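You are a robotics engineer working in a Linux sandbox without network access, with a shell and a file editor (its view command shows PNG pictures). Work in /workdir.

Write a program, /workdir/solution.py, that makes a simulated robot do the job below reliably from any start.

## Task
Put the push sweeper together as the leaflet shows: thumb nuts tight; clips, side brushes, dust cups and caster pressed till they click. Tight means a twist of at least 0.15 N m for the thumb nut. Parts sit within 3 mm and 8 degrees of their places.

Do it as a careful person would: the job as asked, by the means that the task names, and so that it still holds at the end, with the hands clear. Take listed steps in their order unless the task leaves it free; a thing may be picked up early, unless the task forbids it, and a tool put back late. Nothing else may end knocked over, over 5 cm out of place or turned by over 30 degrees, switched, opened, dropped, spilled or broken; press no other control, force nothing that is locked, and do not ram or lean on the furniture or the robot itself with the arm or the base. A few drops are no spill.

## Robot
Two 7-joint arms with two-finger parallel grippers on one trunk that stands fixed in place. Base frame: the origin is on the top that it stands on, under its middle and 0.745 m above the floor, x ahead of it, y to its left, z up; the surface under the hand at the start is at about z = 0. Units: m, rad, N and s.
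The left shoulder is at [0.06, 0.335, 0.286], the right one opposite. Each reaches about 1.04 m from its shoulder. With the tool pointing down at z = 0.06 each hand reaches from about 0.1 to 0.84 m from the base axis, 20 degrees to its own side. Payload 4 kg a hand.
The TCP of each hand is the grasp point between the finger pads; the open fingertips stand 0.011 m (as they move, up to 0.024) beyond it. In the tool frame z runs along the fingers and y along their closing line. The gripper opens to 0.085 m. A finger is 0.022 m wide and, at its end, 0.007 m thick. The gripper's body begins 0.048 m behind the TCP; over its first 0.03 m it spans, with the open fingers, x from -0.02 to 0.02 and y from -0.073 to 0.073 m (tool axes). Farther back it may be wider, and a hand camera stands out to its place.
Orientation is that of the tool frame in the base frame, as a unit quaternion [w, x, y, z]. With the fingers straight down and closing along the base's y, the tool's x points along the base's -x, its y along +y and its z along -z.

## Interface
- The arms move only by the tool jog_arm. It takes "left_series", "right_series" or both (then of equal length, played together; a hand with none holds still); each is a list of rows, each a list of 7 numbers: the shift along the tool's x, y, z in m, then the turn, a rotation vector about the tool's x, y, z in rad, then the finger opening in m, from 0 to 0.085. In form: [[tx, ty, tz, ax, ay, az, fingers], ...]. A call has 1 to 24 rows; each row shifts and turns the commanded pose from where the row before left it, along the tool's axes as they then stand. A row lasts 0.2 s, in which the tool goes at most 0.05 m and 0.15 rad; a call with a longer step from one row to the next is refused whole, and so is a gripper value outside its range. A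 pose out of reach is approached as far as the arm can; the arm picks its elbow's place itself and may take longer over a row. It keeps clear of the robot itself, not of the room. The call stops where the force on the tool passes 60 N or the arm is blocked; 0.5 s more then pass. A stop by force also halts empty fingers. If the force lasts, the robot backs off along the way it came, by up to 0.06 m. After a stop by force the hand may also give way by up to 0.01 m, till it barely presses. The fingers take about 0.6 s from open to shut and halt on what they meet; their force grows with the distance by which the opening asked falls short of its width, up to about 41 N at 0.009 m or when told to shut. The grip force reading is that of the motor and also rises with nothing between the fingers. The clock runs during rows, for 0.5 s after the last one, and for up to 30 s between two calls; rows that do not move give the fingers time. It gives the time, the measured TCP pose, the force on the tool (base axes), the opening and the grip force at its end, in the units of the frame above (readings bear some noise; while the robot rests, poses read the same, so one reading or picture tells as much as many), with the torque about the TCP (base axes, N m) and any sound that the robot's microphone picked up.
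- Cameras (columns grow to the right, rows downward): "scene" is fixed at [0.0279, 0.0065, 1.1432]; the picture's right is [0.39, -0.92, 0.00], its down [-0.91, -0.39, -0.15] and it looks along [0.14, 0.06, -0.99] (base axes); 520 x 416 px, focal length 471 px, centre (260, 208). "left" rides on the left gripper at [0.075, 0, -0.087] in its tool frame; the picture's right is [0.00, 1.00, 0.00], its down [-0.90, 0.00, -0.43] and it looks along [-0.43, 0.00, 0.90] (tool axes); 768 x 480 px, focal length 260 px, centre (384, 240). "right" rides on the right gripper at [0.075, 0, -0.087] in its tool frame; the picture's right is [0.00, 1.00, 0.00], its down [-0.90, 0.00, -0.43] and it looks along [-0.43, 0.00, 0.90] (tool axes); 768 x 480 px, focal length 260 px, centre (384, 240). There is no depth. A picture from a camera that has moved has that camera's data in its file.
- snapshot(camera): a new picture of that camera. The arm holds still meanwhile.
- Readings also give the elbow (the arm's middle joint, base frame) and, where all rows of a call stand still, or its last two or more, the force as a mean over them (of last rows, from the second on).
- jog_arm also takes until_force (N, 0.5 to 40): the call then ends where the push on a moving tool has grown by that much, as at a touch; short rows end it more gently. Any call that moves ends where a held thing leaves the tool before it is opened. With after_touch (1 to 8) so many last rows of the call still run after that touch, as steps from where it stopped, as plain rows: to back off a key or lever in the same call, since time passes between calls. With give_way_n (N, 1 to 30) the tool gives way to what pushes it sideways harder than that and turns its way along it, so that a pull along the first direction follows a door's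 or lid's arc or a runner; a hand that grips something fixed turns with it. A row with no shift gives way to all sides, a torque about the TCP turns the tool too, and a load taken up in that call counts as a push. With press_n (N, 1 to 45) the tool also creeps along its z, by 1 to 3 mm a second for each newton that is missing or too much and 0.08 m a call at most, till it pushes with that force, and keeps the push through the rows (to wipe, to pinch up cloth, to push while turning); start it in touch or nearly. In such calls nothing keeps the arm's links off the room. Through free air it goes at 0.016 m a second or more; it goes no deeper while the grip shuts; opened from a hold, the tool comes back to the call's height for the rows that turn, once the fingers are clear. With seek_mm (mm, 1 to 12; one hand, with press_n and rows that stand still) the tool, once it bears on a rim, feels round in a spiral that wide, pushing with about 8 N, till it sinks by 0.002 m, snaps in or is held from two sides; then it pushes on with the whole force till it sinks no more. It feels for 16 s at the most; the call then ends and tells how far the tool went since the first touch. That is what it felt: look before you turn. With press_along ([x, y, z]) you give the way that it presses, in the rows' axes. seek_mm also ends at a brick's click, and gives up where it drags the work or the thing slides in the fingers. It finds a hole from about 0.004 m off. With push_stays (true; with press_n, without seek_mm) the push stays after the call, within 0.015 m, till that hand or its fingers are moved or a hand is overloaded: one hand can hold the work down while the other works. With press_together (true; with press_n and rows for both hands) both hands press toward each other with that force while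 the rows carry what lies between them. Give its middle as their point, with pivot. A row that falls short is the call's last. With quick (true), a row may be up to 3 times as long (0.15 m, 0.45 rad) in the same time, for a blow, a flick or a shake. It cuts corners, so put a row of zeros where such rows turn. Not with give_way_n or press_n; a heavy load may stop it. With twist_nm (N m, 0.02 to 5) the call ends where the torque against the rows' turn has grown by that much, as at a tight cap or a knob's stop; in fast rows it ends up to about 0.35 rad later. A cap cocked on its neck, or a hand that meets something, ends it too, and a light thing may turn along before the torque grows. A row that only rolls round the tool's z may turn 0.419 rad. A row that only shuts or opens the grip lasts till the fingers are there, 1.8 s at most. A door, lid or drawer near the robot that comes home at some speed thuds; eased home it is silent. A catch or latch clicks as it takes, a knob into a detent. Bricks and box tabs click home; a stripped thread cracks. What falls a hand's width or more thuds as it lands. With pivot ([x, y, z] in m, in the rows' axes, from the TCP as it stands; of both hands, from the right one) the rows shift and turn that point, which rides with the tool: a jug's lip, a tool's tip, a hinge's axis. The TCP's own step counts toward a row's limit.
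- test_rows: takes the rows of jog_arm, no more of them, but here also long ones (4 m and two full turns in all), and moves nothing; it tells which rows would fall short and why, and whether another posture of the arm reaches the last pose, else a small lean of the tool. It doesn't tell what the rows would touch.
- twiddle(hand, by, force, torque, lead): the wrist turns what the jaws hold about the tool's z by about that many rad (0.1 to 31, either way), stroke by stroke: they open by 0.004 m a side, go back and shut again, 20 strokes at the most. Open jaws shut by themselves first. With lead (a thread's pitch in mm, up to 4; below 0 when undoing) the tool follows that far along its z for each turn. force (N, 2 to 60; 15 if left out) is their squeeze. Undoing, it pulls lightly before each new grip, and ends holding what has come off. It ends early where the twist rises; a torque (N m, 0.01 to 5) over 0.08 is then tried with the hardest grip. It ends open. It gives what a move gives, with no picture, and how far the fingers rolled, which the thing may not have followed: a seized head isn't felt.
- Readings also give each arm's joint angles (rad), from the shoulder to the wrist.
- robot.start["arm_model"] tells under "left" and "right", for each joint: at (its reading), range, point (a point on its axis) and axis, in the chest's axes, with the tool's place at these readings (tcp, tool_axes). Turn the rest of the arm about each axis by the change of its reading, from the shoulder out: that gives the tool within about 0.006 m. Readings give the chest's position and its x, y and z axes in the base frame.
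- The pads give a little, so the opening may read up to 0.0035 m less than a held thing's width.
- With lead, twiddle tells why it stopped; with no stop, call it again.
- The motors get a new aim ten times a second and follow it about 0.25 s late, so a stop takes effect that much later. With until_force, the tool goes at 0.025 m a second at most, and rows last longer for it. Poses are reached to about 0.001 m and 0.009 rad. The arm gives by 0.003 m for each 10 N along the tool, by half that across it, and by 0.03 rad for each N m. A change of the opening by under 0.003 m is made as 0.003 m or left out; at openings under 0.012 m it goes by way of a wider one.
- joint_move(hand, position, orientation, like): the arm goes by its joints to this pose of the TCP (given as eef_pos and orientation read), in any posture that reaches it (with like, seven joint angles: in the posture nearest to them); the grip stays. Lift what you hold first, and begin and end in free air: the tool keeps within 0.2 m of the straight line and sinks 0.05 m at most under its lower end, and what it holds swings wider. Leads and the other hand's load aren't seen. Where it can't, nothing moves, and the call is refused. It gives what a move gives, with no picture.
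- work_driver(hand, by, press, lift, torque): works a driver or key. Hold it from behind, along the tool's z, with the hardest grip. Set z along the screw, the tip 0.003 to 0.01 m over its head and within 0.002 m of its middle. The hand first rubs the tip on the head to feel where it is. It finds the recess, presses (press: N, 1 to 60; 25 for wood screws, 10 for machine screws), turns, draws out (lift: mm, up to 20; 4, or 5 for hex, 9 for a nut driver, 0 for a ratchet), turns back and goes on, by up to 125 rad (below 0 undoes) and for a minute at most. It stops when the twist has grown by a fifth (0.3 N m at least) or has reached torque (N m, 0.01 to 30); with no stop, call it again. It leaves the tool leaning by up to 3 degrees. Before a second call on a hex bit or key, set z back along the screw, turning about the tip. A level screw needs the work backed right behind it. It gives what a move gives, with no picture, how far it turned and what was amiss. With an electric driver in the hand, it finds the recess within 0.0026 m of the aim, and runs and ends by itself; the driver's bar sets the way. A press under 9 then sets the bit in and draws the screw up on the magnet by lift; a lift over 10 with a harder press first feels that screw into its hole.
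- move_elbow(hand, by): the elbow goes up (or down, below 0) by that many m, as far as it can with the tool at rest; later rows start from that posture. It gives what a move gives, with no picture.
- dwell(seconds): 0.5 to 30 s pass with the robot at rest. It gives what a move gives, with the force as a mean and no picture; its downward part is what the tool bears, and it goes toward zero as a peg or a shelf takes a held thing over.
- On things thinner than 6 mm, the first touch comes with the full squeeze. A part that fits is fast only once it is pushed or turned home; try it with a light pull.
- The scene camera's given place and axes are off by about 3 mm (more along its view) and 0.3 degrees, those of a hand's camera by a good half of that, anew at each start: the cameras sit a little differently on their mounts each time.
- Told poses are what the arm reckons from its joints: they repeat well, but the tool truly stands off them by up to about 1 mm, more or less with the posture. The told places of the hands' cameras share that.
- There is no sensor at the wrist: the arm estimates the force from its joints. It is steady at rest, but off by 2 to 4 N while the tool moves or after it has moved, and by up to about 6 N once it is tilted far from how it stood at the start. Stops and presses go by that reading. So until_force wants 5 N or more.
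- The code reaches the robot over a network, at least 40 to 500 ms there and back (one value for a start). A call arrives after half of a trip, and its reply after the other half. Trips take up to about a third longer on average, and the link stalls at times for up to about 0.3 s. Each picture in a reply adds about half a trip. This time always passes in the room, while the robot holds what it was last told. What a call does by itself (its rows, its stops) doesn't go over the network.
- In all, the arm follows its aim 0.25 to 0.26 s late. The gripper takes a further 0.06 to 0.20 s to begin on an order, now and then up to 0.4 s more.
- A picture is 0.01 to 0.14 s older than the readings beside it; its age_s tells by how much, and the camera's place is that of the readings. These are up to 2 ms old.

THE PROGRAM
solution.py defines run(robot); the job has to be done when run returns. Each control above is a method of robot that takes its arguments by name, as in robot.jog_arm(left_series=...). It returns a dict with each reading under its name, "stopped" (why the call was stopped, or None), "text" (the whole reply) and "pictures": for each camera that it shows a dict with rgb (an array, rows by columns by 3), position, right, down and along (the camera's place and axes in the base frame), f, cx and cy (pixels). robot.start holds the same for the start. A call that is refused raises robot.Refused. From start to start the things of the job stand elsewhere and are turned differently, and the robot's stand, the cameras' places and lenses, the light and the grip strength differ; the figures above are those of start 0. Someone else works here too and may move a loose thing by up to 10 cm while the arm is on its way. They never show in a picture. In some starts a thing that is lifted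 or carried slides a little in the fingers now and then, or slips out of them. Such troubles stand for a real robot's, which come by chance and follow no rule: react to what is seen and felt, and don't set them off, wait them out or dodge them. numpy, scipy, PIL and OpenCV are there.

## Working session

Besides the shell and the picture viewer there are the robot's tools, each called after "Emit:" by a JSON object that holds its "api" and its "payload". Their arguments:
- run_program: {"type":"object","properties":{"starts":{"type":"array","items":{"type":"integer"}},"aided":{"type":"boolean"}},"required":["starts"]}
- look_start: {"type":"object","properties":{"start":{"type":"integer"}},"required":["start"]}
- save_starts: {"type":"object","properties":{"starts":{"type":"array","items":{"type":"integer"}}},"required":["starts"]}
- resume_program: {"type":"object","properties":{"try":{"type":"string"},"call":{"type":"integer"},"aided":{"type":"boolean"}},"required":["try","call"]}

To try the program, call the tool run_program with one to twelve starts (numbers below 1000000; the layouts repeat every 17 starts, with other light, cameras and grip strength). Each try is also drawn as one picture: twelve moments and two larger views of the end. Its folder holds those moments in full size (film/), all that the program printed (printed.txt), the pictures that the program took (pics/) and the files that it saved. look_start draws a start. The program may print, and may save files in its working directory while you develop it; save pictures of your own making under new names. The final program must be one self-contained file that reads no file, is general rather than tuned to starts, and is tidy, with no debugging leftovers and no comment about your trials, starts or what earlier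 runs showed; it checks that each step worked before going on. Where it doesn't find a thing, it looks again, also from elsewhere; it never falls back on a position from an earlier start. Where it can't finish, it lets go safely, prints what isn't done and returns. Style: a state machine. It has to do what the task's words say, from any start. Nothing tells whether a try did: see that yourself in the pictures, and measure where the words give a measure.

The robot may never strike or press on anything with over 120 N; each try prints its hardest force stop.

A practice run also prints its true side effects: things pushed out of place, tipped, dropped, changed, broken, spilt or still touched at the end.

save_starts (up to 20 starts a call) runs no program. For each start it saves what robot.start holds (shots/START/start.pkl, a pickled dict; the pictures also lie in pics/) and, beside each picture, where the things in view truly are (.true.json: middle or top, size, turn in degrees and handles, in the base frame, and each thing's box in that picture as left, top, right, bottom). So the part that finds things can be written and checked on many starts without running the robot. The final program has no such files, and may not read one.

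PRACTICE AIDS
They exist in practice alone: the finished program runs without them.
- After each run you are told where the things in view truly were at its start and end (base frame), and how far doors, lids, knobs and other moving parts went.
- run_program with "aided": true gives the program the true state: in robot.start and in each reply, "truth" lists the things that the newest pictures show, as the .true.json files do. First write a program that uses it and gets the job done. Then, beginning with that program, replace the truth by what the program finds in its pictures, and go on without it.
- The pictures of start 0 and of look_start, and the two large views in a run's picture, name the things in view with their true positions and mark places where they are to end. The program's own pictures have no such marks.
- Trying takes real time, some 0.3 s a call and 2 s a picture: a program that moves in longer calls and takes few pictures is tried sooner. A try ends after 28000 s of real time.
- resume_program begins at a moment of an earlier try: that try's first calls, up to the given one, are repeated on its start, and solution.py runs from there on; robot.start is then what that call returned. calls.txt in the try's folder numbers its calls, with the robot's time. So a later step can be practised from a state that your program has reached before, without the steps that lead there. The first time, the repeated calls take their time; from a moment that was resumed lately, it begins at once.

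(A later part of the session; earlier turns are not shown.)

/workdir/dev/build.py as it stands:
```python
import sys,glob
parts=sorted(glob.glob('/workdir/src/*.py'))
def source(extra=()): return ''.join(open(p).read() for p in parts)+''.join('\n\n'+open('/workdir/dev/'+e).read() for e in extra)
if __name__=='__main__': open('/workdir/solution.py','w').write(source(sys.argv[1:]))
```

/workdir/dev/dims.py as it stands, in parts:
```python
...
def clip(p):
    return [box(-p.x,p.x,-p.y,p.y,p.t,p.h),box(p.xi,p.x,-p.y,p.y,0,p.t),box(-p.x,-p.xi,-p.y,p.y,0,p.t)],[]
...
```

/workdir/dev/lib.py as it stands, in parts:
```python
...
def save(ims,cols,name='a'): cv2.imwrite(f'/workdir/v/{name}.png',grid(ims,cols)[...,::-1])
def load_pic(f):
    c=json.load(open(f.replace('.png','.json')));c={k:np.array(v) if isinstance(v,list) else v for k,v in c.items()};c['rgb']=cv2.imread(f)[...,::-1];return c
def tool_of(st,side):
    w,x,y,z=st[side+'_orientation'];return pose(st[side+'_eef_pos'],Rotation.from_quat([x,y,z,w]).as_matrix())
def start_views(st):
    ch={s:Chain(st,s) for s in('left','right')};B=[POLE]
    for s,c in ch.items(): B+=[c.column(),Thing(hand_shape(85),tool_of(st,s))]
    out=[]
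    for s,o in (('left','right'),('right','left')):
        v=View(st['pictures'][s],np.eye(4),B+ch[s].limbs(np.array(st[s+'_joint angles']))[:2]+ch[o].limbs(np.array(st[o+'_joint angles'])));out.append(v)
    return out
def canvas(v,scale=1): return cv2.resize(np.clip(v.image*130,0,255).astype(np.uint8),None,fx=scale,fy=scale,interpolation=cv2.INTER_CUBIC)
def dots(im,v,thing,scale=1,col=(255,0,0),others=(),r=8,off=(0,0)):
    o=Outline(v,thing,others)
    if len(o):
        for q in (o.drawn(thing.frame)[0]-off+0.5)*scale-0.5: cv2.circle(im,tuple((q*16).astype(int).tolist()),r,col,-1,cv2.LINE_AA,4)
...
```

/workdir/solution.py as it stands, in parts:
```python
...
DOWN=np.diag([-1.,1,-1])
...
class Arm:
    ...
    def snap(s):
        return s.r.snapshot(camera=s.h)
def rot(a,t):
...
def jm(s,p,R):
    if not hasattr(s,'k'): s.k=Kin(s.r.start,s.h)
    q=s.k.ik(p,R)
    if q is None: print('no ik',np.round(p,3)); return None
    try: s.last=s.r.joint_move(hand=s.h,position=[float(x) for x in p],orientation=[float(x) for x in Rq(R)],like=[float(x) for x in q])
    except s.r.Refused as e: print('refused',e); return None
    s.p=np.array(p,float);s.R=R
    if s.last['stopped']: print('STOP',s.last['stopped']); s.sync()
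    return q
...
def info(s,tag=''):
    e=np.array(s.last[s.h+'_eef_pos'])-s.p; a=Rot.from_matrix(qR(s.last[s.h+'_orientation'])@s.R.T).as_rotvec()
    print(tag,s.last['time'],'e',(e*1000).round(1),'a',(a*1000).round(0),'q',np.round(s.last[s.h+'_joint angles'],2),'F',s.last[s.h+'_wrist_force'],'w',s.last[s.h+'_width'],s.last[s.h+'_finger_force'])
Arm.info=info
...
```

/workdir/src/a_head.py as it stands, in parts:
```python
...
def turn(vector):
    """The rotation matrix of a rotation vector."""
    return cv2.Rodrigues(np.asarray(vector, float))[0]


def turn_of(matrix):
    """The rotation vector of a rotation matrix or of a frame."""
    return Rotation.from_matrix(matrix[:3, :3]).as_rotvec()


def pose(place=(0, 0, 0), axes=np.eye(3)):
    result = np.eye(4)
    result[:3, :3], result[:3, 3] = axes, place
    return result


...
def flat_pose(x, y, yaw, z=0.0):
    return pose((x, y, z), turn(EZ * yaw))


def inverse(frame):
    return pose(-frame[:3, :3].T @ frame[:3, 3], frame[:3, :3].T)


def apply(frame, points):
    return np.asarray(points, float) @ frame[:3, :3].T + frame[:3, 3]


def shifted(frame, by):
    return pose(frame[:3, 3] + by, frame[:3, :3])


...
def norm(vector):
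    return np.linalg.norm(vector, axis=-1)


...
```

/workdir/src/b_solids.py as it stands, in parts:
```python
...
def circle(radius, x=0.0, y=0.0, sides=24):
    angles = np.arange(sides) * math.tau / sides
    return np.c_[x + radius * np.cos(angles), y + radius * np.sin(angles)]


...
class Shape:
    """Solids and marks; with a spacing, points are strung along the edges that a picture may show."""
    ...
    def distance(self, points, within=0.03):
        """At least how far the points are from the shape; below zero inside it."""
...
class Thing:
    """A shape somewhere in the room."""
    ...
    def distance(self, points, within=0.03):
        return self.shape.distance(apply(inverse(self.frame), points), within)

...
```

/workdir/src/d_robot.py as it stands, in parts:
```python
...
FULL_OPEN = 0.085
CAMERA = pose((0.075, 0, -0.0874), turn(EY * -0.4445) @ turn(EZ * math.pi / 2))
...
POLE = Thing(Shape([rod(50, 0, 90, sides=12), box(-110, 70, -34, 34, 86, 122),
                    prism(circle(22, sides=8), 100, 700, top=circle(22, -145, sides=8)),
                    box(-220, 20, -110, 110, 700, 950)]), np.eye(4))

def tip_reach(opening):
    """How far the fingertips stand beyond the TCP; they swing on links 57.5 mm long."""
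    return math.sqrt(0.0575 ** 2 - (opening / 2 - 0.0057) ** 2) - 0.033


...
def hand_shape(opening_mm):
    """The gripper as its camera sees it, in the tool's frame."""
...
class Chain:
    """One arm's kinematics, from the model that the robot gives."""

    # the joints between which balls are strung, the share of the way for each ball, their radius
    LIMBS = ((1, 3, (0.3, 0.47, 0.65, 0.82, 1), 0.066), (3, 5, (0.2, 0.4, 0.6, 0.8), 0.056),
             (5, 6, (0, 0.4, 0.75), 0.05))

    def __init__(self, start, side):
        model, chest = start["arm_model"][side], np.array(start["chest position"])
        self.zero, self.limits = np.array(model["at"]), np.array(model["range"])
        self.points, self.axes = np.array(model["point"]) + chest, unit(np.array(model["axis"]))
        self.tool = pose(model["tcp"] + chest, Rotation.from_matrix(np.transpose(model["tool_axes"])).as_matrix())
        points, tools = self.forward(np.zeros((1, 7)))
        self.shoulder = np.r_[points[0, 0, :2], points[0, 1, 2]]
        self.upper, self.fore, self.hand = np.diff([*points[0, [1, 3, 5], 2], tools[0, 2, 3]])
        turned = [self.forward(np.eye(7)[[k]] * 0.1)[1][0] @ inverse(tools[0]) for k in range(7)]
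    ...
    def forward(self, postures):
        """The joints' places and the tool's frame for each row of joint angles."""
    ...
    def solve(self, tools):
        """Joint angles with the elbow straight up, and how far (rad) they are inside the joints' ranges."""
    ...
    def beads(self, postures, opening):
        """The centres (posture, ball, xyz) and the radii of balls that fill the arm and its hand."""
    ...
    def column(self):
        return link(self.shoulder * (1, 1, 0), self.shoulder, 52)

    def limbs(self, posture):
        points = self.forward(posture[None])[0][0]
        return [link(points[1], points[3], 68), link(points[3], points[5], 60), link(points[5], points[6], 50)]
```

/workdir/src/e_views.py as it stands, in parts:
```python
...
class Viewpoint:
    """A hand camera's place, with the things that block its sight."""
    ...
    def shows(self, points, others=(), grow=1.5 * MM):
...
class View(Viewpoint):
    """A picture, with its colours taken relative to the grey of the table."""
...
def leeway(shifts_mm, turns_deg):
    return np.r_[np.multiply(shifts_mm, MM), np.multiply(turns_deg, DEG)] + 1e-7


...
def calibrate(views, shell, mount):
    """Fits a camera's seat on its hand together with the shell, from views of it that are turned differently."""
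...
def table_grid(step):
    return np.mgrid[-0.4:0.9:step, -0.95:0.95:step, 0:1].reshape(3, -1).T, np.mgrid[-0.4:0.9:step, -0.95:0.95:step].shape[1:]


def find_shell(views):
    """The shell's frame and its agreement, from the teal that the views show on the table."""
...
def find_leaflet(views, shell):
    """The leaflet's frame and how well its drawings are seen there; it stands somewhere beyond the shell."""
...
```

View /workdir/v/a.png

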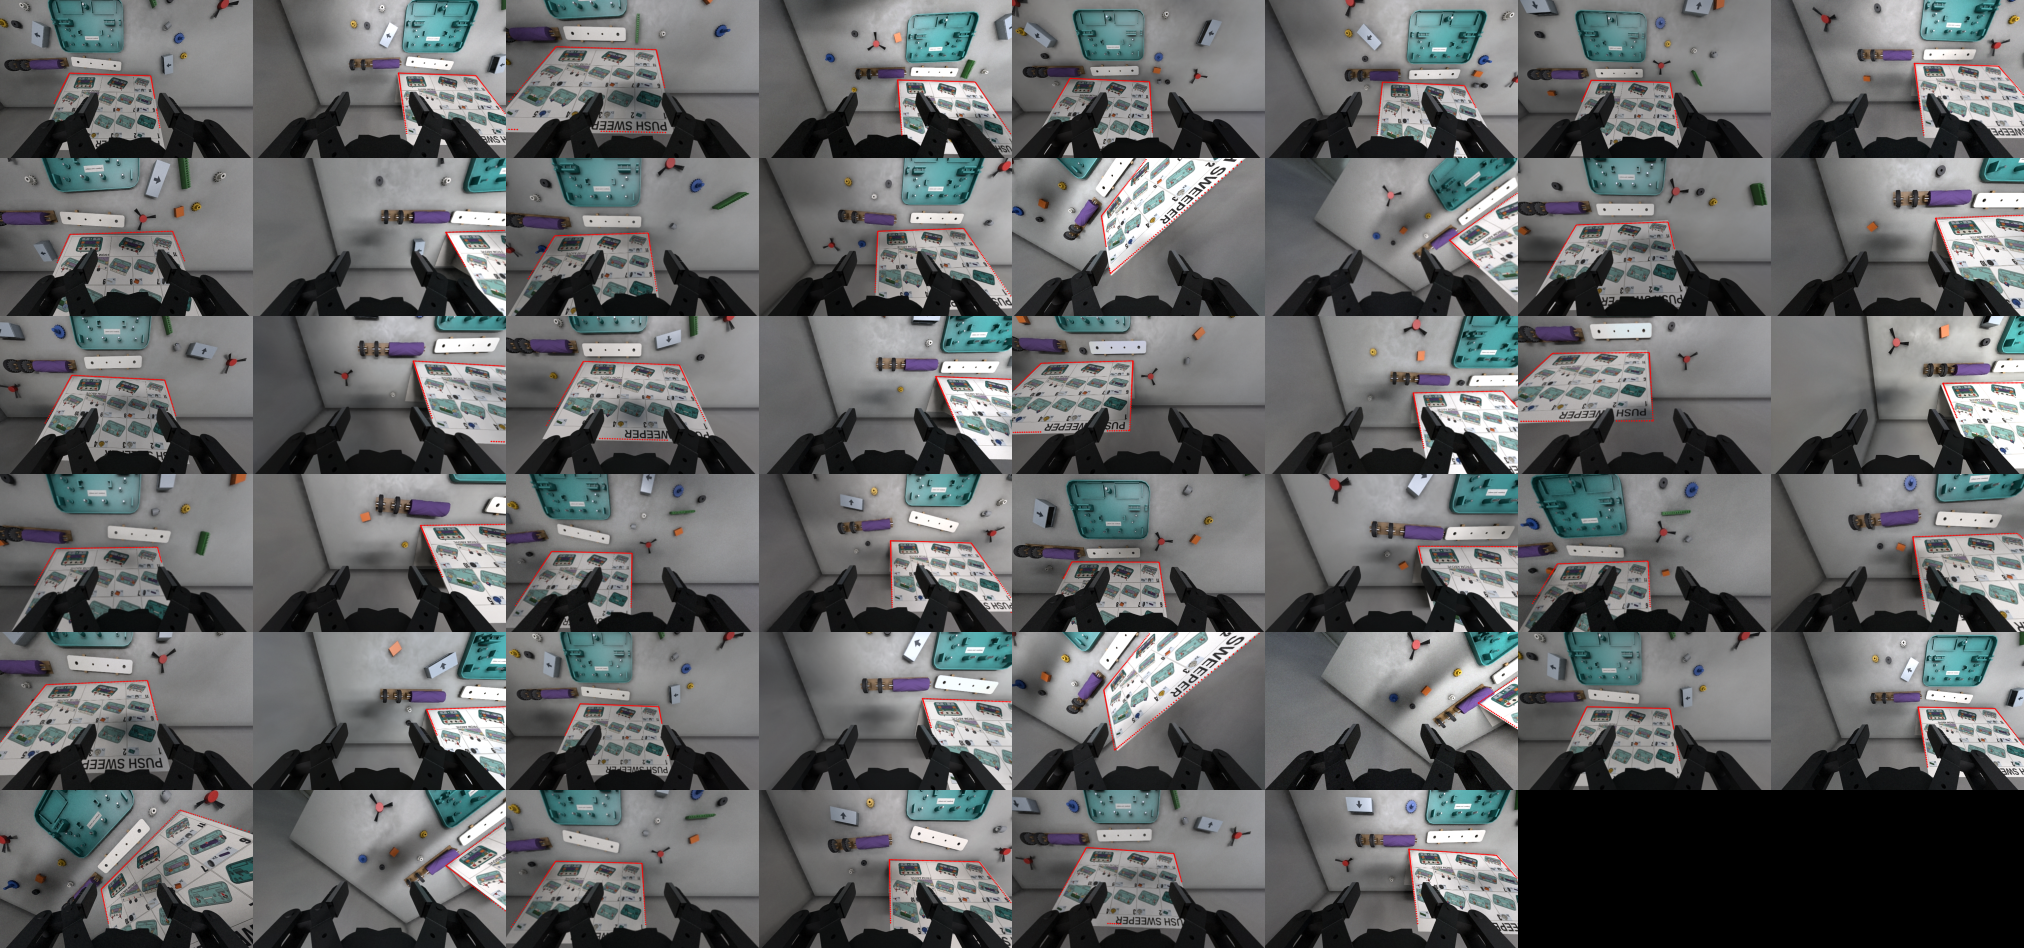

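```bash
cd /workdir
cat > src/h_motion.py <<'EOF'


# ---------------------------------------------------------------- moving the arms

class Setback(Exception):
    """A step did not go as planned; the job takes stock and tries again."""


class Room:
    """Where it is safe to move. Walls are not seen: they are taken to stand clear of everything that is."""

    WAYS = circle(1, sides=48)

    def __init__(self):
        self.bounds = np.full(len(self.WAYS), -math.inf)
        self.shell = self.leaflet = None
        self.parts = []

    def widen(self, points, radii):
        reached = np.atleast_2d(points)[:, :2] @ self.WAYS.T + np.reshape(radii, (-1, 1))
        self.bounds = np.maximum(self.bounds, reached.max(0))

    def wall_gap(self, points):
        return (self.bounds - points[..., :2] @ self.WAYS.T).min(-1)

    def fixtures(self):
        return [POLE] + [self.leaflet] * (self.leaflet is not None)

    def clutter(self):
        """The shell as a block, and the parts that lie about."""
        loose = [part for part in self.parts if not part.fitted]
        return loose + [Thing(SHELL_BULK, self.shell.frame)] * (self.shell is not None)


class Arm:
    """One arm with its gripper and camera."""

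    def __init__(self, robot, side, room):
        self.robot, self.side, self.room = robot, side, room
        self.chain = Chain(robot.start, side)
        self.reading, self.sounds = robot.start, ""
        self.other = None
        self.mount = np.eye(4)
        self.grip = FULL_OPEN
        self.load = None
        self.parked = False
        self.chance = np.random.default_rng(0)

    # ---- readings

    @property
    def tool(self):
        w, x, y, z = self.reading[self.side + "_orientation"]
        return pose(self.reading[self.side + "_eef_pos"], Rotation.from_quat([x, y, z, w]).as_matrix())

    @property
    def posture(self):
        return np.array(self.reading[self.side + "_joint angles"], float)

    @property
    def opening(self):
        return float(np.clip(self.reading[self.side + "_width"], 0, FULL_OPEN))

    @property
    def force(self):
        return np.array(self.reading[self.side + "_wrist_force"], float)

    def call(self, control, **arguments):
        try:
            reply = getattr(self.robot, control)(**arguments)
        except self.robot.Refused as refusal:
            raise Setback(f"{control} was refused: {refusal}") from refusal
        self.reading = self.other.reading = {**self.reading, **reply}
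        return reply

    # ---- the body as an obstacle

    def body(self):
        return self.chain.limbs(self.posture) + [Thing(hand_shape(round(self.opening / MM)), self.tool)]

    def blockers(self, posture, tool, opening):
        """What may stand in the way of this hand's camera."""
        own = [Thing(hand_shape(round(opening / MM)), tool), self.chain.limbs(posture)[0], self.chain.column()]
        return own + [self.other.chain.column()] + self.other.body() + self.room.fixtures()

    def view_of(self, picture):
        return View(picture, self.mount, self.blockers(self.posture, self.tool, self.opening))

    def look(self):
        return self.view_of(self.call("snapshot", camera=self.side)["pictures"][self.side])

    def clearance(self, postures, opening, things, load=None, with_other=True):
        """For each posture: the gap to the walls, to the robot and fixtures, and to the table and these things."""
        centres, radii = self.chain.beads(postures, opening)
        if load is not None:
            tools = self.chain.forward(postures)[1]
            points = apply(load.frame, load.shape.points[::1 + len(load.shape.points) // 60])
            centres = np.concatenate([centres, points @ tools[:, :3, :3].transpose(0, 2, 1) + tools[:, None, :3, 3]], 1)
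            radii = np.r_[radii, np.zeros(len(points))]

        def gap(obstacles, first=0):
            points = centres[:, first:].reshape(-1, 3)
            least = np.min([t.distance(points, 0.09) for t in obstacles] or [np.ones(len(points))], 0)
            return (least.reshape(len(postures), -1) - radii[first:]).min(1)

        upper, hand = slice(0, Chain.UPPER_BEADS), slice(Chain.LIMB_BEADS, None)
        folded = norm(centres[:, upper, None] - centres[:, None, hand]) - radii[upper, None] - radii[hand]
        other = [self.other.chain.column()] + (self.other.bulk() if with_other else [])
        robot = np.min([folded.min((1, 2)), gap([self.chain.column()], Chain.UPPER_BEADS),
                        gap(other + self.room.fixtures())], 0)
        table = np.minimum((centres[..., 2] - radii).min(1), gap(things, Chain.LIMB_BEADS))
        return (self.room.wall_gap(centres) - radii).min(1), robot, table

    def bulk(self):
        return self.chain.limbs(self.posture) + [Thing(HAND_BULK, self.tool)]

    def margin(self, postures, with_other=True):
        """By how much each posture is clear enough to pass through."""
        opening = self.opening if self.load else max(self.opening, self.grip)
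        walls, robot, table = self.clearance(postures, opening, self.room.clutter(), self.load, with_other)
        return np.min([walls, robot - 0.015, table - 0.012], 0)

    # ---- long moves, by the joints

    def postures_about(self, count, heights, tilts):
        """Postures with the tool more or less downward, drawn from all round the shoulder."""
        draw = self.chance.uniform
        heading, out = draw(-2.6, 2.6, count), draw(0.15, 0.6, count)
        axes = Rotation.from_euler("ZY", np.c_[draw(-math.pi, math.pi, count), draw(*tilts, count)]).as_matrix() @ DOWN
        tools = np.tile(np.eye(4), (count, 1, 1))
        tools[:, :3, :3] = axes
        tools[:, :3, 3] = self.chain.shoulder + np.c_[out * np.cos(heading), out * np.sin(heading), 0 * out]
        tools[:, 2, 3] = draw(*heights, count)
        postures, slack = self.chain.solve(tools)
        return postures[slack > 0.1], tools[slack > 0.1]

    def route(self, goal):
        """Postures that lead to the goal by straight moves of the joints, or None."""
        start = self.posture
        needed = min(0, self.margin(np.array([start, goal])).min() - 0.002)

        def span(a, b):
            return norm((b - a) * (0.5, 0.6, 0.4, 0.5, 0.25, 0.25, 0.12))

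        def is_free(a, b):
            return self.margin(np.linspace(a, b, 3 + int(span(a, b) / 0.012))).min() >= needed

        if is_free(start, goal):
            return [goal]
        ends = self.chain.forward(np.array([start, goal]))[1]
        raised, slack = self.chain.solve(np.array([shifted(end, EZ * up) for end in ends for up in (0.05, 0.1, 0.2)]))
        stops = np.vstack([raised[slack > 0], self.postures_about(500, (0.12, 0.5), (-0.4, 0.4))[0]])
        stops = stops[self.margin(stops) >= needed]
        stops = stops[np.argsort(span(start, stops) + span(stops, goal))[:60]]
        first, last = [], []
        for stop in stops:
            from_start, to_goal = is_free(start, stop), is_free(stop, goal)
            if from_start and to_goal:
                return [stop, goal]
            pairs = [(stop, b) for b in last[:6] if from_start] + [(a, stop) for a in first[:6] if to_goal]
            for a, b in pairs:
                if is_free(a, b):
                    return [a, b, goal]
            first += [stop] * int(from_start)
            last += [stop] * int(to_goal)
        return None

    def legs(self, start, end):
        """Splits a move of the joints until the tool keeps near the straight line in each leg."""
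        path = self.chain.forward(np.linspace(start, end, 9))[1][:, :3, 3]
        strays = norm(path - np.linspace(path[0], path[-1], 9)).max() > 0.12
        sinks = path[:, 2].min() < min(path[0, 2], path[-1, 2]) - 0.025
        middle = (start + end) / 2
        return self.legs(start, middle) + self.legs(middle, end) if strays or sinks else [end]

    def travel(self, tool):
        """Goes to a far pose of the tool, round whatever is in the way."""
        goal = self.chain.solve(tool[None])[0][0]
        if np.abs(goal - self.posture).max() < 0.01:
            return
        route = self.route(goal)
        if route is None:
            raise Setback(f"the {self.side} arm finds no free way")
        self.parked = False
        legs = [leg for a, b in zip([self.posture] + route, route) for leg in self.legs(a, b)]
        for leg, frame in zip(legs, [*self.chain.forward(np.array(legs))[1][:-1], tool]):
            x, y, z, w = Rotation.from_matrix(frame[:3, :3]).as_quat().tolist()
            reply = self.call("joint_move", hand=self.side, position=frame[:3, 3].tolist(),
                              orientation=[w, x, y, z], like=leg.tolist())
            if reply["stopped"]:
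                raise Setback(f"the {self.side} arm was stopped: {reply['stopped']}")

    def park(self):
        """Folds the arm up high, out of the other one's way."""
        if self.parked:
            return
        outward = np.sign(self.chain.shoulder[1])
        headings = outward * np.array([15, 0, -15, -30, -45, -60, -75, -90]) * DEG
        tools = np.array([flat_pose(*self.chain.shoulder[:2], heading) @ pose((0.23, 0, 0.5), turn(EZ * math.pi) @ DOWN)
                          for heading in headings])
        margins = self.margin(self.chain.solve(tools)[0])
        self.travel(tools[np.argmax(np.minimum(margins, 0))])
        self.parked = True

    # ---- short moves, along straight lines

    def jog(self, rows, **options):
        rows = [[*map(float, row), float(self.grip)] for row in rows]
        self.parked = False
        return self.call("jog_arm", **{self.side + "_series": rows}, **options)

    def slide(self, target, pace=0.03, **options):
        tool = self.tool
        shift, spin = apply(inverse(tool), target[:3, 3]), turn_of(inverse(tool) @ target)
        count = int(np.clip(math.ceil(max(norm(shift) / pace, norm(spin) / 0.1)), 1, 24))
        return self.jog([np.r_[turn(-spin * k / count) @ shift, spin] / count for k in range(count)], **options)
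EOF
python - <<'EOF'
s=open('/workdir/src/d_robot.py').read()
s=s.replace('''             (5, 6, (0, 0.4, 0.75), 0.05))
''','''             (5, 6, (0, 0.4, 0.75), 0.05))
    UPPER_BEADS, LIMB_BEADS = 5, 12
''')
s=s.replace('''

def tip_reach''','''HAND_BULK = Shape([box(-22, 22, -76, 76, -105, 26), box(-60, 100, -55, 55, -190, -80)])


def tip_reach''',1)
open('/workdir/src/d_robot.py','w').write(s)
EOF
cat > dev/log.py <<'EOF'
import pickle, time as _time, traceback
LOG={'views':[],'calls':[]}
_call=Arm.call
def _logged_call(self,control,**a):
    t=_time.process_time()
    r=_call(self,control,**a)
    LOG['calls'].append((control,a,{k:v for k,v in r.items() if k not in('pictures',)}))
    return r
Arm.call=_logged_call
_view_of=Arm.view_of
def _logged_view(self,picture):
    room=self.room
    LOG['views'].append(dict(n=len(LOG['calls']),side=self.side,mount=self.mount,reading={k:v for k,v in self.reading.items() if k not in('pictures','arm_model','text')},
        shell=room.shell and room.shell.frame,leaflet=room.leaflet and room.leaflet.frame,pos=picture['position'],
        parts=[(p.kind.name,p.frame,p.fitted) for p in room.parts],load=self.load and (self.load.kind.name,self.load.frame)))
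    v=_view_of(self,picture); v.n=len(LOG['calls']); return v
Arm.view_of=_logged_view
_run=run
def run(robot):
    LOG['start']={k:v for k,v in robot.start.items() if k!='pictures'}
    try: _run(robot)
    except Exception: print(traceback.format_exc()[-1500:])
    pickle.dump(LOG,open('log.pkl','wb')); print('cpu',round(_time.process_time()))
EOF
cat > dev/e3.py <<'EOF'
def run(robot):
    room=Room();L,R=Arm(robot,'left',room),Arm(robot,'right',room);L.other,R.other=R,L
    for a in (L,R):
        c,r=a.chain.beads(a.posture[None],FULL_OPEN);room.widen(c[0],r);room.widen(a.chain.shoulder,0.1)
    views=[a.view_of(robot.start['pictures'][a.side]) for a in (L,R)]
    f,_=find_shell(views);room.shell=Thing(SHELL,f);room.leaflet=Thing(LEAFLET,find_leaflet(views,f)[0])
    room.widen(room.shell.corners,0.1);room.widen(room.leaflet.corners,0.0);room.widen(np.zeros(3),0.2)
    cells,_=table_grid(0.03)
    want=np.exp(-(norm(cells-f[:3,3])/0.5)**2)*(np.minimum(norm(cells-L.chain.shoulder*(1,1,0)),norm(cells-R.chain.shoulder*(1,1,0)))<0.75)
    want*=np.all([t.distance(cells+EZ*0.01)>0.01 for t in [room.shell,room.leaflet,POLE]],0)*((cells-room.leaflet.frame[:3,3])@room.leaflet.frame[:3,0]<0.2)
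    cells,want=cells[want>0.1],want[want>0.1]
    def sight(v):
        d=norm(cells-v.eye);ok=(d<0.55)&(v.eye[2]/d>0.6);ok[ok]=v.shows(cells[ok],grow=0.015);return ok
    for a in (L,R): a.slide(shifted(a.tool,EZ*(0.38-a.tool[2,3])))
    for a in (R,L):
        a.other.park()
        for k in range(3):
            q,T=a.postures_about(1500,(0.28,0.34),(-0.5,0.5));ok=a.margin(q)>0;q,T=q[ok][:100],T[ok][:100]
            g=[want@sight(Viewpoint(t@CAMERA,a.blockers(p,t,FULL_OPEN))) for p,t in zip(q,T)]
            a.travel(T[np.argmax(g)]);v=a.look();want[sight(v)]*=0.1
            print(a.side,ok.sum(),round(max(g)),round(want.sum()),a.reading['time'],(a.posture-q[np.argmax(g)]).round(2))
        views=[]
        for z,yaw in ((0.16,0),(0.10,90),(0.16,180),(0.10,270)):
            T=np.array([f@flat_pose(0,0,(yaw+d)*DEG)@pose((0.02,0,z),DOWN) for d in (0,-20,20,-40,40)])
            q,s=a.chain.solve(T);ok=(s>0.1)&(a.margin(q)>0)
            if ok.any(): a.travel(T[ok.argmax()]);views.append(a.look())
        f,_=find_shell(views)
        a.mount,ag=calibrate(views,Thing(SHELL,f),a.mount)
        print(a.side,len(views),(a.mount[:3,3]/MM).round(2),(turn_of(a.mount)/MM).round(1),round(ag,2))
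EOF
python dev/build.py e3.py log.py; python -c "import solution"
```

```text
(no output)
```

Emit:
{"api": "run_program", "payload": {"starts": [6,2,15]}}

```text
start 6: the program ran to its end; ended at 133 s after 32 calls; force stops 0; side effects: none; picture: runs/010_start6/film.png
truly, at the start (base frame, m): sweeper shell middle [0.249, -0.13, 0.023], turned -48.0 degrees; small gear middle [0.253, 0.082, 0.01], turned -37.0 degrees; middle gear middle [0.125, -0.27, 0.01], turned -69.0 degrees; large gear middle [0.048, -0.18, 0.019], turned -124.0 degrees; sweeper wheel middle [0.609, -0.244, 0.033], turned -45.0 degrees; small gear middle [0.525, -0.25, 0.01], turned -5.0 degrees; middle gear middle [0.423, -0.257, 0.01], turned -127.0 degrees; large gear middle [0.528, -0.511, 0.019], turned -115.0 degrees; sweeper wheel middle [0.646, -0.282, 0.033], turned -45.0 degrees; brush roller middle [0.534, -0.169, 0.033], turned -45.0 degrees; lint comb middle [0.073, 0.158, 0.019], turned 60.0 degrees; gear cover middle [0.369, -0.018, 0.013], turned -45.0 degrees; axle clip middle [-0.005, 0.188, 0.008], turned -169.0 degrees; dust cup middle [0.11, 0.065, 0.017], turned 56.0 degrees; thumb nut middle [-0.136, -0.019, 0.008], turned -176.0 degrees; side brush middle [0.223, 0.256, 0.009], turned -33.0 degrees
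truly, at the end (base frame, m): sweeper shell middle [0.249, -0.13, 0.023], turned -48.0 degrees; small gear middle [0.253, 0.082, 0.01], turned -37.0 degrees; middle gear middle [0.125, -0.27, 0.01], turned -69.0 degrees; large gear middle [0.048, -0.18, 0.019], turned -124.0 degrees; small gear middle [0.525, -0.25, 0.01], turned -5.0 degrees; middle gear middle [0.423, -0.257, 0.01], turned -127.0 degrees; large gear middle [0.528, -0.511, 0.019], turned -115.0 degrees; brush roller middle [0.534, -0.169, 0.033], turned -45.0 degrees; lint comb middle [0.073, 0.158, 0.019], turned 60.0 degrees; gear cover middle [0.369, -0.018, 0.013], turned -45.0 degrees; axle clip middle [-0.005, 0.188, 0.008], turned -169.0 degrees; dust cup middle [0.11, 0.065, 0.017], turned 56.0 degrees; thumb nut middle [-0.136, -0.019, 0.008], turned -176.0 degrees; side brush middle [0.223, 0.256, 0.009], turned -33.0 degrees; axle clip middle [0.494, -0.37, 0.008], turned 144.0 degrees; dust cup middle [0.183, -0.419, 0.017], turned -99.0 degrees
right 238 153 412 16.6 [ 0.01  0.    0.02 -0.   -0.    0.    0.01]
right 237 97 324 25.8 [-0.04  0.   -0.05  0.    0.02 -0.   -0.02]
right 234 75 256 30.5 [ 0.26 -0.01  0.26  0.01  0.01 -0.    0.  ]
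right 4 [ 0.04  0.57 -3.71] [ 2.7 -0.   0.8] 0.61
left 177 41 219 76.2 [-0.04 -0.   -0.04  0.    0.01 -0.   -0.01]
left 156 44 180 82.9 [-0.02  0.01 -0.03 -0.01  0.01  0.01 -0.01]
left 184 16 165 93.4 [ 0.06 -0.    0.07  0.   -0.   -0.    0.01]
left 4 [ 1.14 -0.09  1.07] [ 3.   2.5 -0.3] 0.82
cpu 9

start 2: the program ran to its end; ended at 129 s after 34 calls; force stops 0; side effects: none; picture: runs/010_start2/film.png
truly, at the start (base frame, m): sweeper shell middle [0.304, 0.146, 0.023], turned -90.0 degrees; small gear middle [0.223, 0.365, 0.01], turned 45.0 degrees; middle gear middle [0.091, 0.426, 0.01], turned 21.0 degrees; large gear middle [0.385, 0.355, 0.019], turned -36.0 degrees; sweeper wheel middle [0.451, -0.195, 0.033], turned -90.0 degrees; small gear middle [0.526, -0.184, 0.01], turned -30.0 degrees; middle gear middle [0.28, -0.225, 0.01], turned -85.0 degrees; sweeper wheel middle [0.449, -0.248, 0.033], turned -90.0 degrees; brush roller middle [0.451, -0.089, 0.033], turned -90.0 degrees; lint comb middle [0.071, 0.509, 0.019], turned -5.0 degrees; gear cover middle [0.45, 0.143, 0.013], turned -89.0 degrees; axle clip middle [0.449, 0.351, 0.008], turned 79.0 degrees; dust cup middle [0.288, 0.543, 0.017], turned 169.0 degrees; thumb nut middle [0.514, 0.413, 0.008], turned 85.0 degrees; side brush middle [0.481, 0.572, 0.009], turned -2.0 degrees; axle clip middle [0.145, 0.208, 0.008], turned 73.0 degrees
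truly, at the end (base frame, m): sweeper shell middle [0.304, 0.146, 0.023], turned -90.0 degrees; small gear middle [0.223, 0.365, 0.01], turned 45.0 degrees; middle gear middle [0.091, 0.426, 0.01], turned 21.0 degrees; large gear middle [0.385, 0.355, 0.019], turned -36.0 degrees; sweeper wheel middle [0.451, -0.195, 0.033], turned -90.0 degrees; small gear middle [0.526, -0.184, 0.01], turned -30.0 degrees; middle gear middle [0.28, -0.225, 0.01], turned -85.0 degrees; large gear middle [0.14, -0.016, 0.019], turned -170.0 degrees; sweeper wheel middle [0.449, -0.248, 0.033], turned -90.0 degrees; brush roller middle [0.451, -0.089, 0.033], turned -90.0 degrees; lint comb middle [0.071, 0.509, 0.019], turned -5.0 degrees; gear cover middle [0.45, 0.143, 0.013], turned -89.0 degrees; axle clip middle [0.449, 0.351, 0.008], turned 79.0 degrees; dust cup middle [0.288, 0.543, 0.017], turned 169.0 degrees; thumb nut middle [0.514, 0.413, 0.008], turned 85.0 degrees; side brush middle [0.481, 0.572, 0.009], turned -2.0 degrees
right 181 159 418 28.6 [ 0.   -0.    0.01  0.   -0.01 -0.    0.01]
right 194 75 351 41.5 [-0.04  0.   -0.04 -0.   -0.    0.    0.  ]
right 190 74 284 46.4 [-0.04  0.01 -0.06 -0.01  0.04 -0.01 -0.03]
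right 4 [-0.26  0.59  0.12] [ 0.1  1.6 -0. ] 0.84
left 268 72 219 88.4 [-0.19  0.   -0.2  -0.    0.01 -0.   -0.  ]
left 287 44 180 93.0 [-0.02 -0.   -0.02  0.    0.01 -0.01 -0.01]
left 283 24 157 106.9 [-0.03 -0.   -0.03  0.    0.    0.    0.  ]
left 4 [ 0.98 -0.02  1.33] [1.  1.6 0. ] 0.82
cpu 10

start 15: the program ran to its end; ended at 122 s after 33 calls; force stops 0; side effects: none; picture: runs/010_start15/film.png
truly, at the start (base frame, m): sweeper shell middle [0.29, -0.252, 0.023], turned -87.0 degrees; small gear middle [0.126, 0.083, 0.01], turned -156.0 degrees; middle gear middle [0.152, -0.263, 0.01], turned -95.0 degrees; large gear middle [0.233, 0.105, 0.019], turned 49.0 degrees; sweeper wheel middle [0.451, -0.61, 0.033], turned -85.0 degrees; small gear middle [0.259, -0.548, 0.01], turned -85.0 degrees; middle gear middle [0.018, -0.419, 0.01], turned 64.0 degrees; large gear middle [0.339, -0.469, 0.019], turned -166.0 degrees; sweeper wheel middle [0.455, -0.662, 0.033], turned -85.0 degrees; brush roller middle [0.441, -0.504, 0.033], turned -85.0 degrees; lint comb middle [0.299, 0.06, 0.019], turned -86.0 degrees; gear cover middle [0.448, -0.252, 0.013], turned -93.0 degrees; axle clip middle [0.563, 0.057, 0.008], turned -72.0 degrees; dust cup middle [0.109, -0.081, 0.017], turned 109.0 degrees; thumb nut middle [0.217, 0.011, 0.008], turned -41.0 degrees; side brush middle [0.368, 0.035, 0.009], turned -3.0 degrees
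truly, at the end (base frame, m): sweeper shell middle [0.29, -0.252, 0.023], turned -87.0 degrees; small gear middle [0.126, 0.083, 0.01], turned -156.0 degrees; middle gear middle [0.152, -0.263, 0.01], turned -95.0 degrees; large gear middle [0.233, 0.105, 0.019], turned 49.0 degrees; sweeper wheel middle [0.451, -0.61, 0.033], turned -85.0 degrees; small gear middle [0.259, -0.548, 0.01], turned -85.0 degrees; middle gear middle [0.018, -0.419, 0.01], turned 64.0 degrees; large gear middle [0.339, -0.469, 0.019], turned -166.0 degrees; sweeper wheel middle [0.455, -0.662, 0.033], turned -85.0 degrees; brush roller middle [0.441, -0.504, 0.033], turned -85.0 degrees; lint comb middle [0.299, 0.06, 0.019], turned -86.0 degrees; gear cover middle [0.448, -0.252, 0.013], turned -93.0 degrees; axle clip middle [0.563, 0.057, 0.008], turned -72.0 degrees; dust cup middle [0.109, -0.081, 0.017], turned 109.0 degrees; thumb nut middle [0.217, 0.011, 0.008], turned -41.0 degrees; side brush middle [0.368, 0.035, 0.009], turned -3.0 degrees
right 265 153 426 24.6 [-0.08  0.   -0.09 -0.    0.01 -0.   -0.01]
right 267 122 316 28.4 [ 0.16 -0.01  0.17  0.   -0.   -0.    0.01]
right 261 53 268 34.2 [-0.03  0.   -0.05 -0.01  0.02  0.   -0.02]
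right 4 [ 1.02 -0.51 -0.03] [-2.5  3.4  2.1] 0.8
left 149 37 235 82.0 [-0.  0. -0.  0.  0. -0. -0.]
left 140 28 210 91.6 [ 0.01  0.    0.03 -0.01 -0.02  0.    0.01]
left 146 17 194 108.8 [-0.14  0.   -0.13 -0.   -0.01  0.    0.02]
left 3 [-1.8  -0.56 -1.92] [-1.8 -1.6 -0.2] 0.59
cpu 9
```

```bash
cd /workdir/dev; cat >> lib.py <<'EOF'
class FakeRobot:
    Refused=RuntimeError
    def __init__(s,start): s.start=start
class Rec:
    def __init__(s,d):
        s.d=glob.glob(f'/workdir/runs/{d}')[0];s.log=pickle.load(open(s.d+'/log.pkl','rb'));s.room=Room();rb=FakeRobot(s.log['start'])
        s.arms={k:Arm(rb,k,s.room) for k in('left','right')};s.arms['left'].other,s.arms['right'].other=s.arms['right'],s.arms['left']
        s.V=s.log['views'];s.files=sorted(glob.glob(s.d+'/pics/*t.png'))
    def set(s,i):
        e=s.V[i];a=s.arms[e['side']];a.reading=a.other.reading=e['reading'];a.mount=e['mount']
        s.room.shell=None if e['shell'] is None else Thing(SHELL,e['shell']);s.room.leaflet=None if e['leaflet'] is None else Thing(LEAFLET,e['leaflet'])
        if 'KINDS' in globals():
            K={k.name:k for k in KINDS};s.room.parts=[Part(K[n].shape,f,K[n],fitted=t) for n,f,t in e['parts']]
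            a.load=e['load'] and Part(K[e['load'][0]].shape,e['load'][1],K[e['load'][0]])
        return a
    def file(s,i):
        e=s.V[i];fs=[f for f in s.files if f.endswith(e['side']+'.png') and np.allclose(json.load(open(f[:-3]+'json'))['position'],e['pos'],atol=1e-5)]
        return min(fs,key=lambda f:abs(int(f.split('/')[-1].split('_')[0])-e['n']))
    def view(s,i,mount=None):
        a=s.set(i)
        if mount is not None: a.mount=mount
        v=a.view_of(load_pic(s.file(i)));v.arm=a;v.n=s.V[i]['n'];return v
    def at(s,n): return [i for i,e in enumerate(s.V) if e['n']==n][0]
EOF
cat > t2.py <<'EOF'
from lib import *
ims=[]
for d,idx in (('010_start6',range(5,9)),('010_start15',range(12,15))):
    r=Rec(d);vs=[r.view(i) for i in idx];print([r.file(i)[-14:] for i in idx],[v.n for v in vs]);f,a=find_shell(vs);print(f[:3,3],a)
    m,ag=calibrate(vs,Thing(SHELL,f),np.eye(4))
    for v in vs:
        f2,a=fit(v,Thing(SHELL,f),leeway((9,9,3),(1,1,5)));print((f2[:3,3]-f[:3,3])*1000,turn_of(f2@inverse(f))*1000,a,v.grain)
        im=canvas(v)[:380];dots(im,v,Thing(SHELL,f2),r=4);ims.append(im[:,64:704])
save(ims,3)
EOF
python t2.py
```

```text
['/015_right.png', '/018_right.png', '/021_right.png', '/024_right.png'] [11, 13, 15, 17]
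[ 0.248 -0.13   0.   ] 0.44901509171808585
[ 0.745 -0.787  0.142] [-1.559 -0.568 -1.005] 0.7140146764116623 0.014316622
[ 0.985 -0.738 -0.097] [-1.481 -0.522 -0.414] 0.613057742691843 0.022226205
[ 0.736 -0.846 -0.043] [-0.4   -2.144 -0.845] 0.7229120549419876 0.014338346
[ 0.87  -0.556  0.034] [-1.495  0.406 -1.008] 0.7256917171984338 0.015688222
['s/041_left.png', 's/044_left.png', 's/046_left.png'] [29, 31, 33]
[ 0.288 -0.251 -0.   ] 0.463944286120145
[0.63  0.117 0.24 ] [ 3.683  1.181 -2.827] 0.5126121316329584 0.018997919
[ 0.702 -2.402 -0.184] [-0.484  2.102 -2.362] 0.594025702555712 0.0414903
[ 0.752 -2.29  -0.287] [-2.886 -0.851 -2.247] 0.5996817125572885 0.03641969
```

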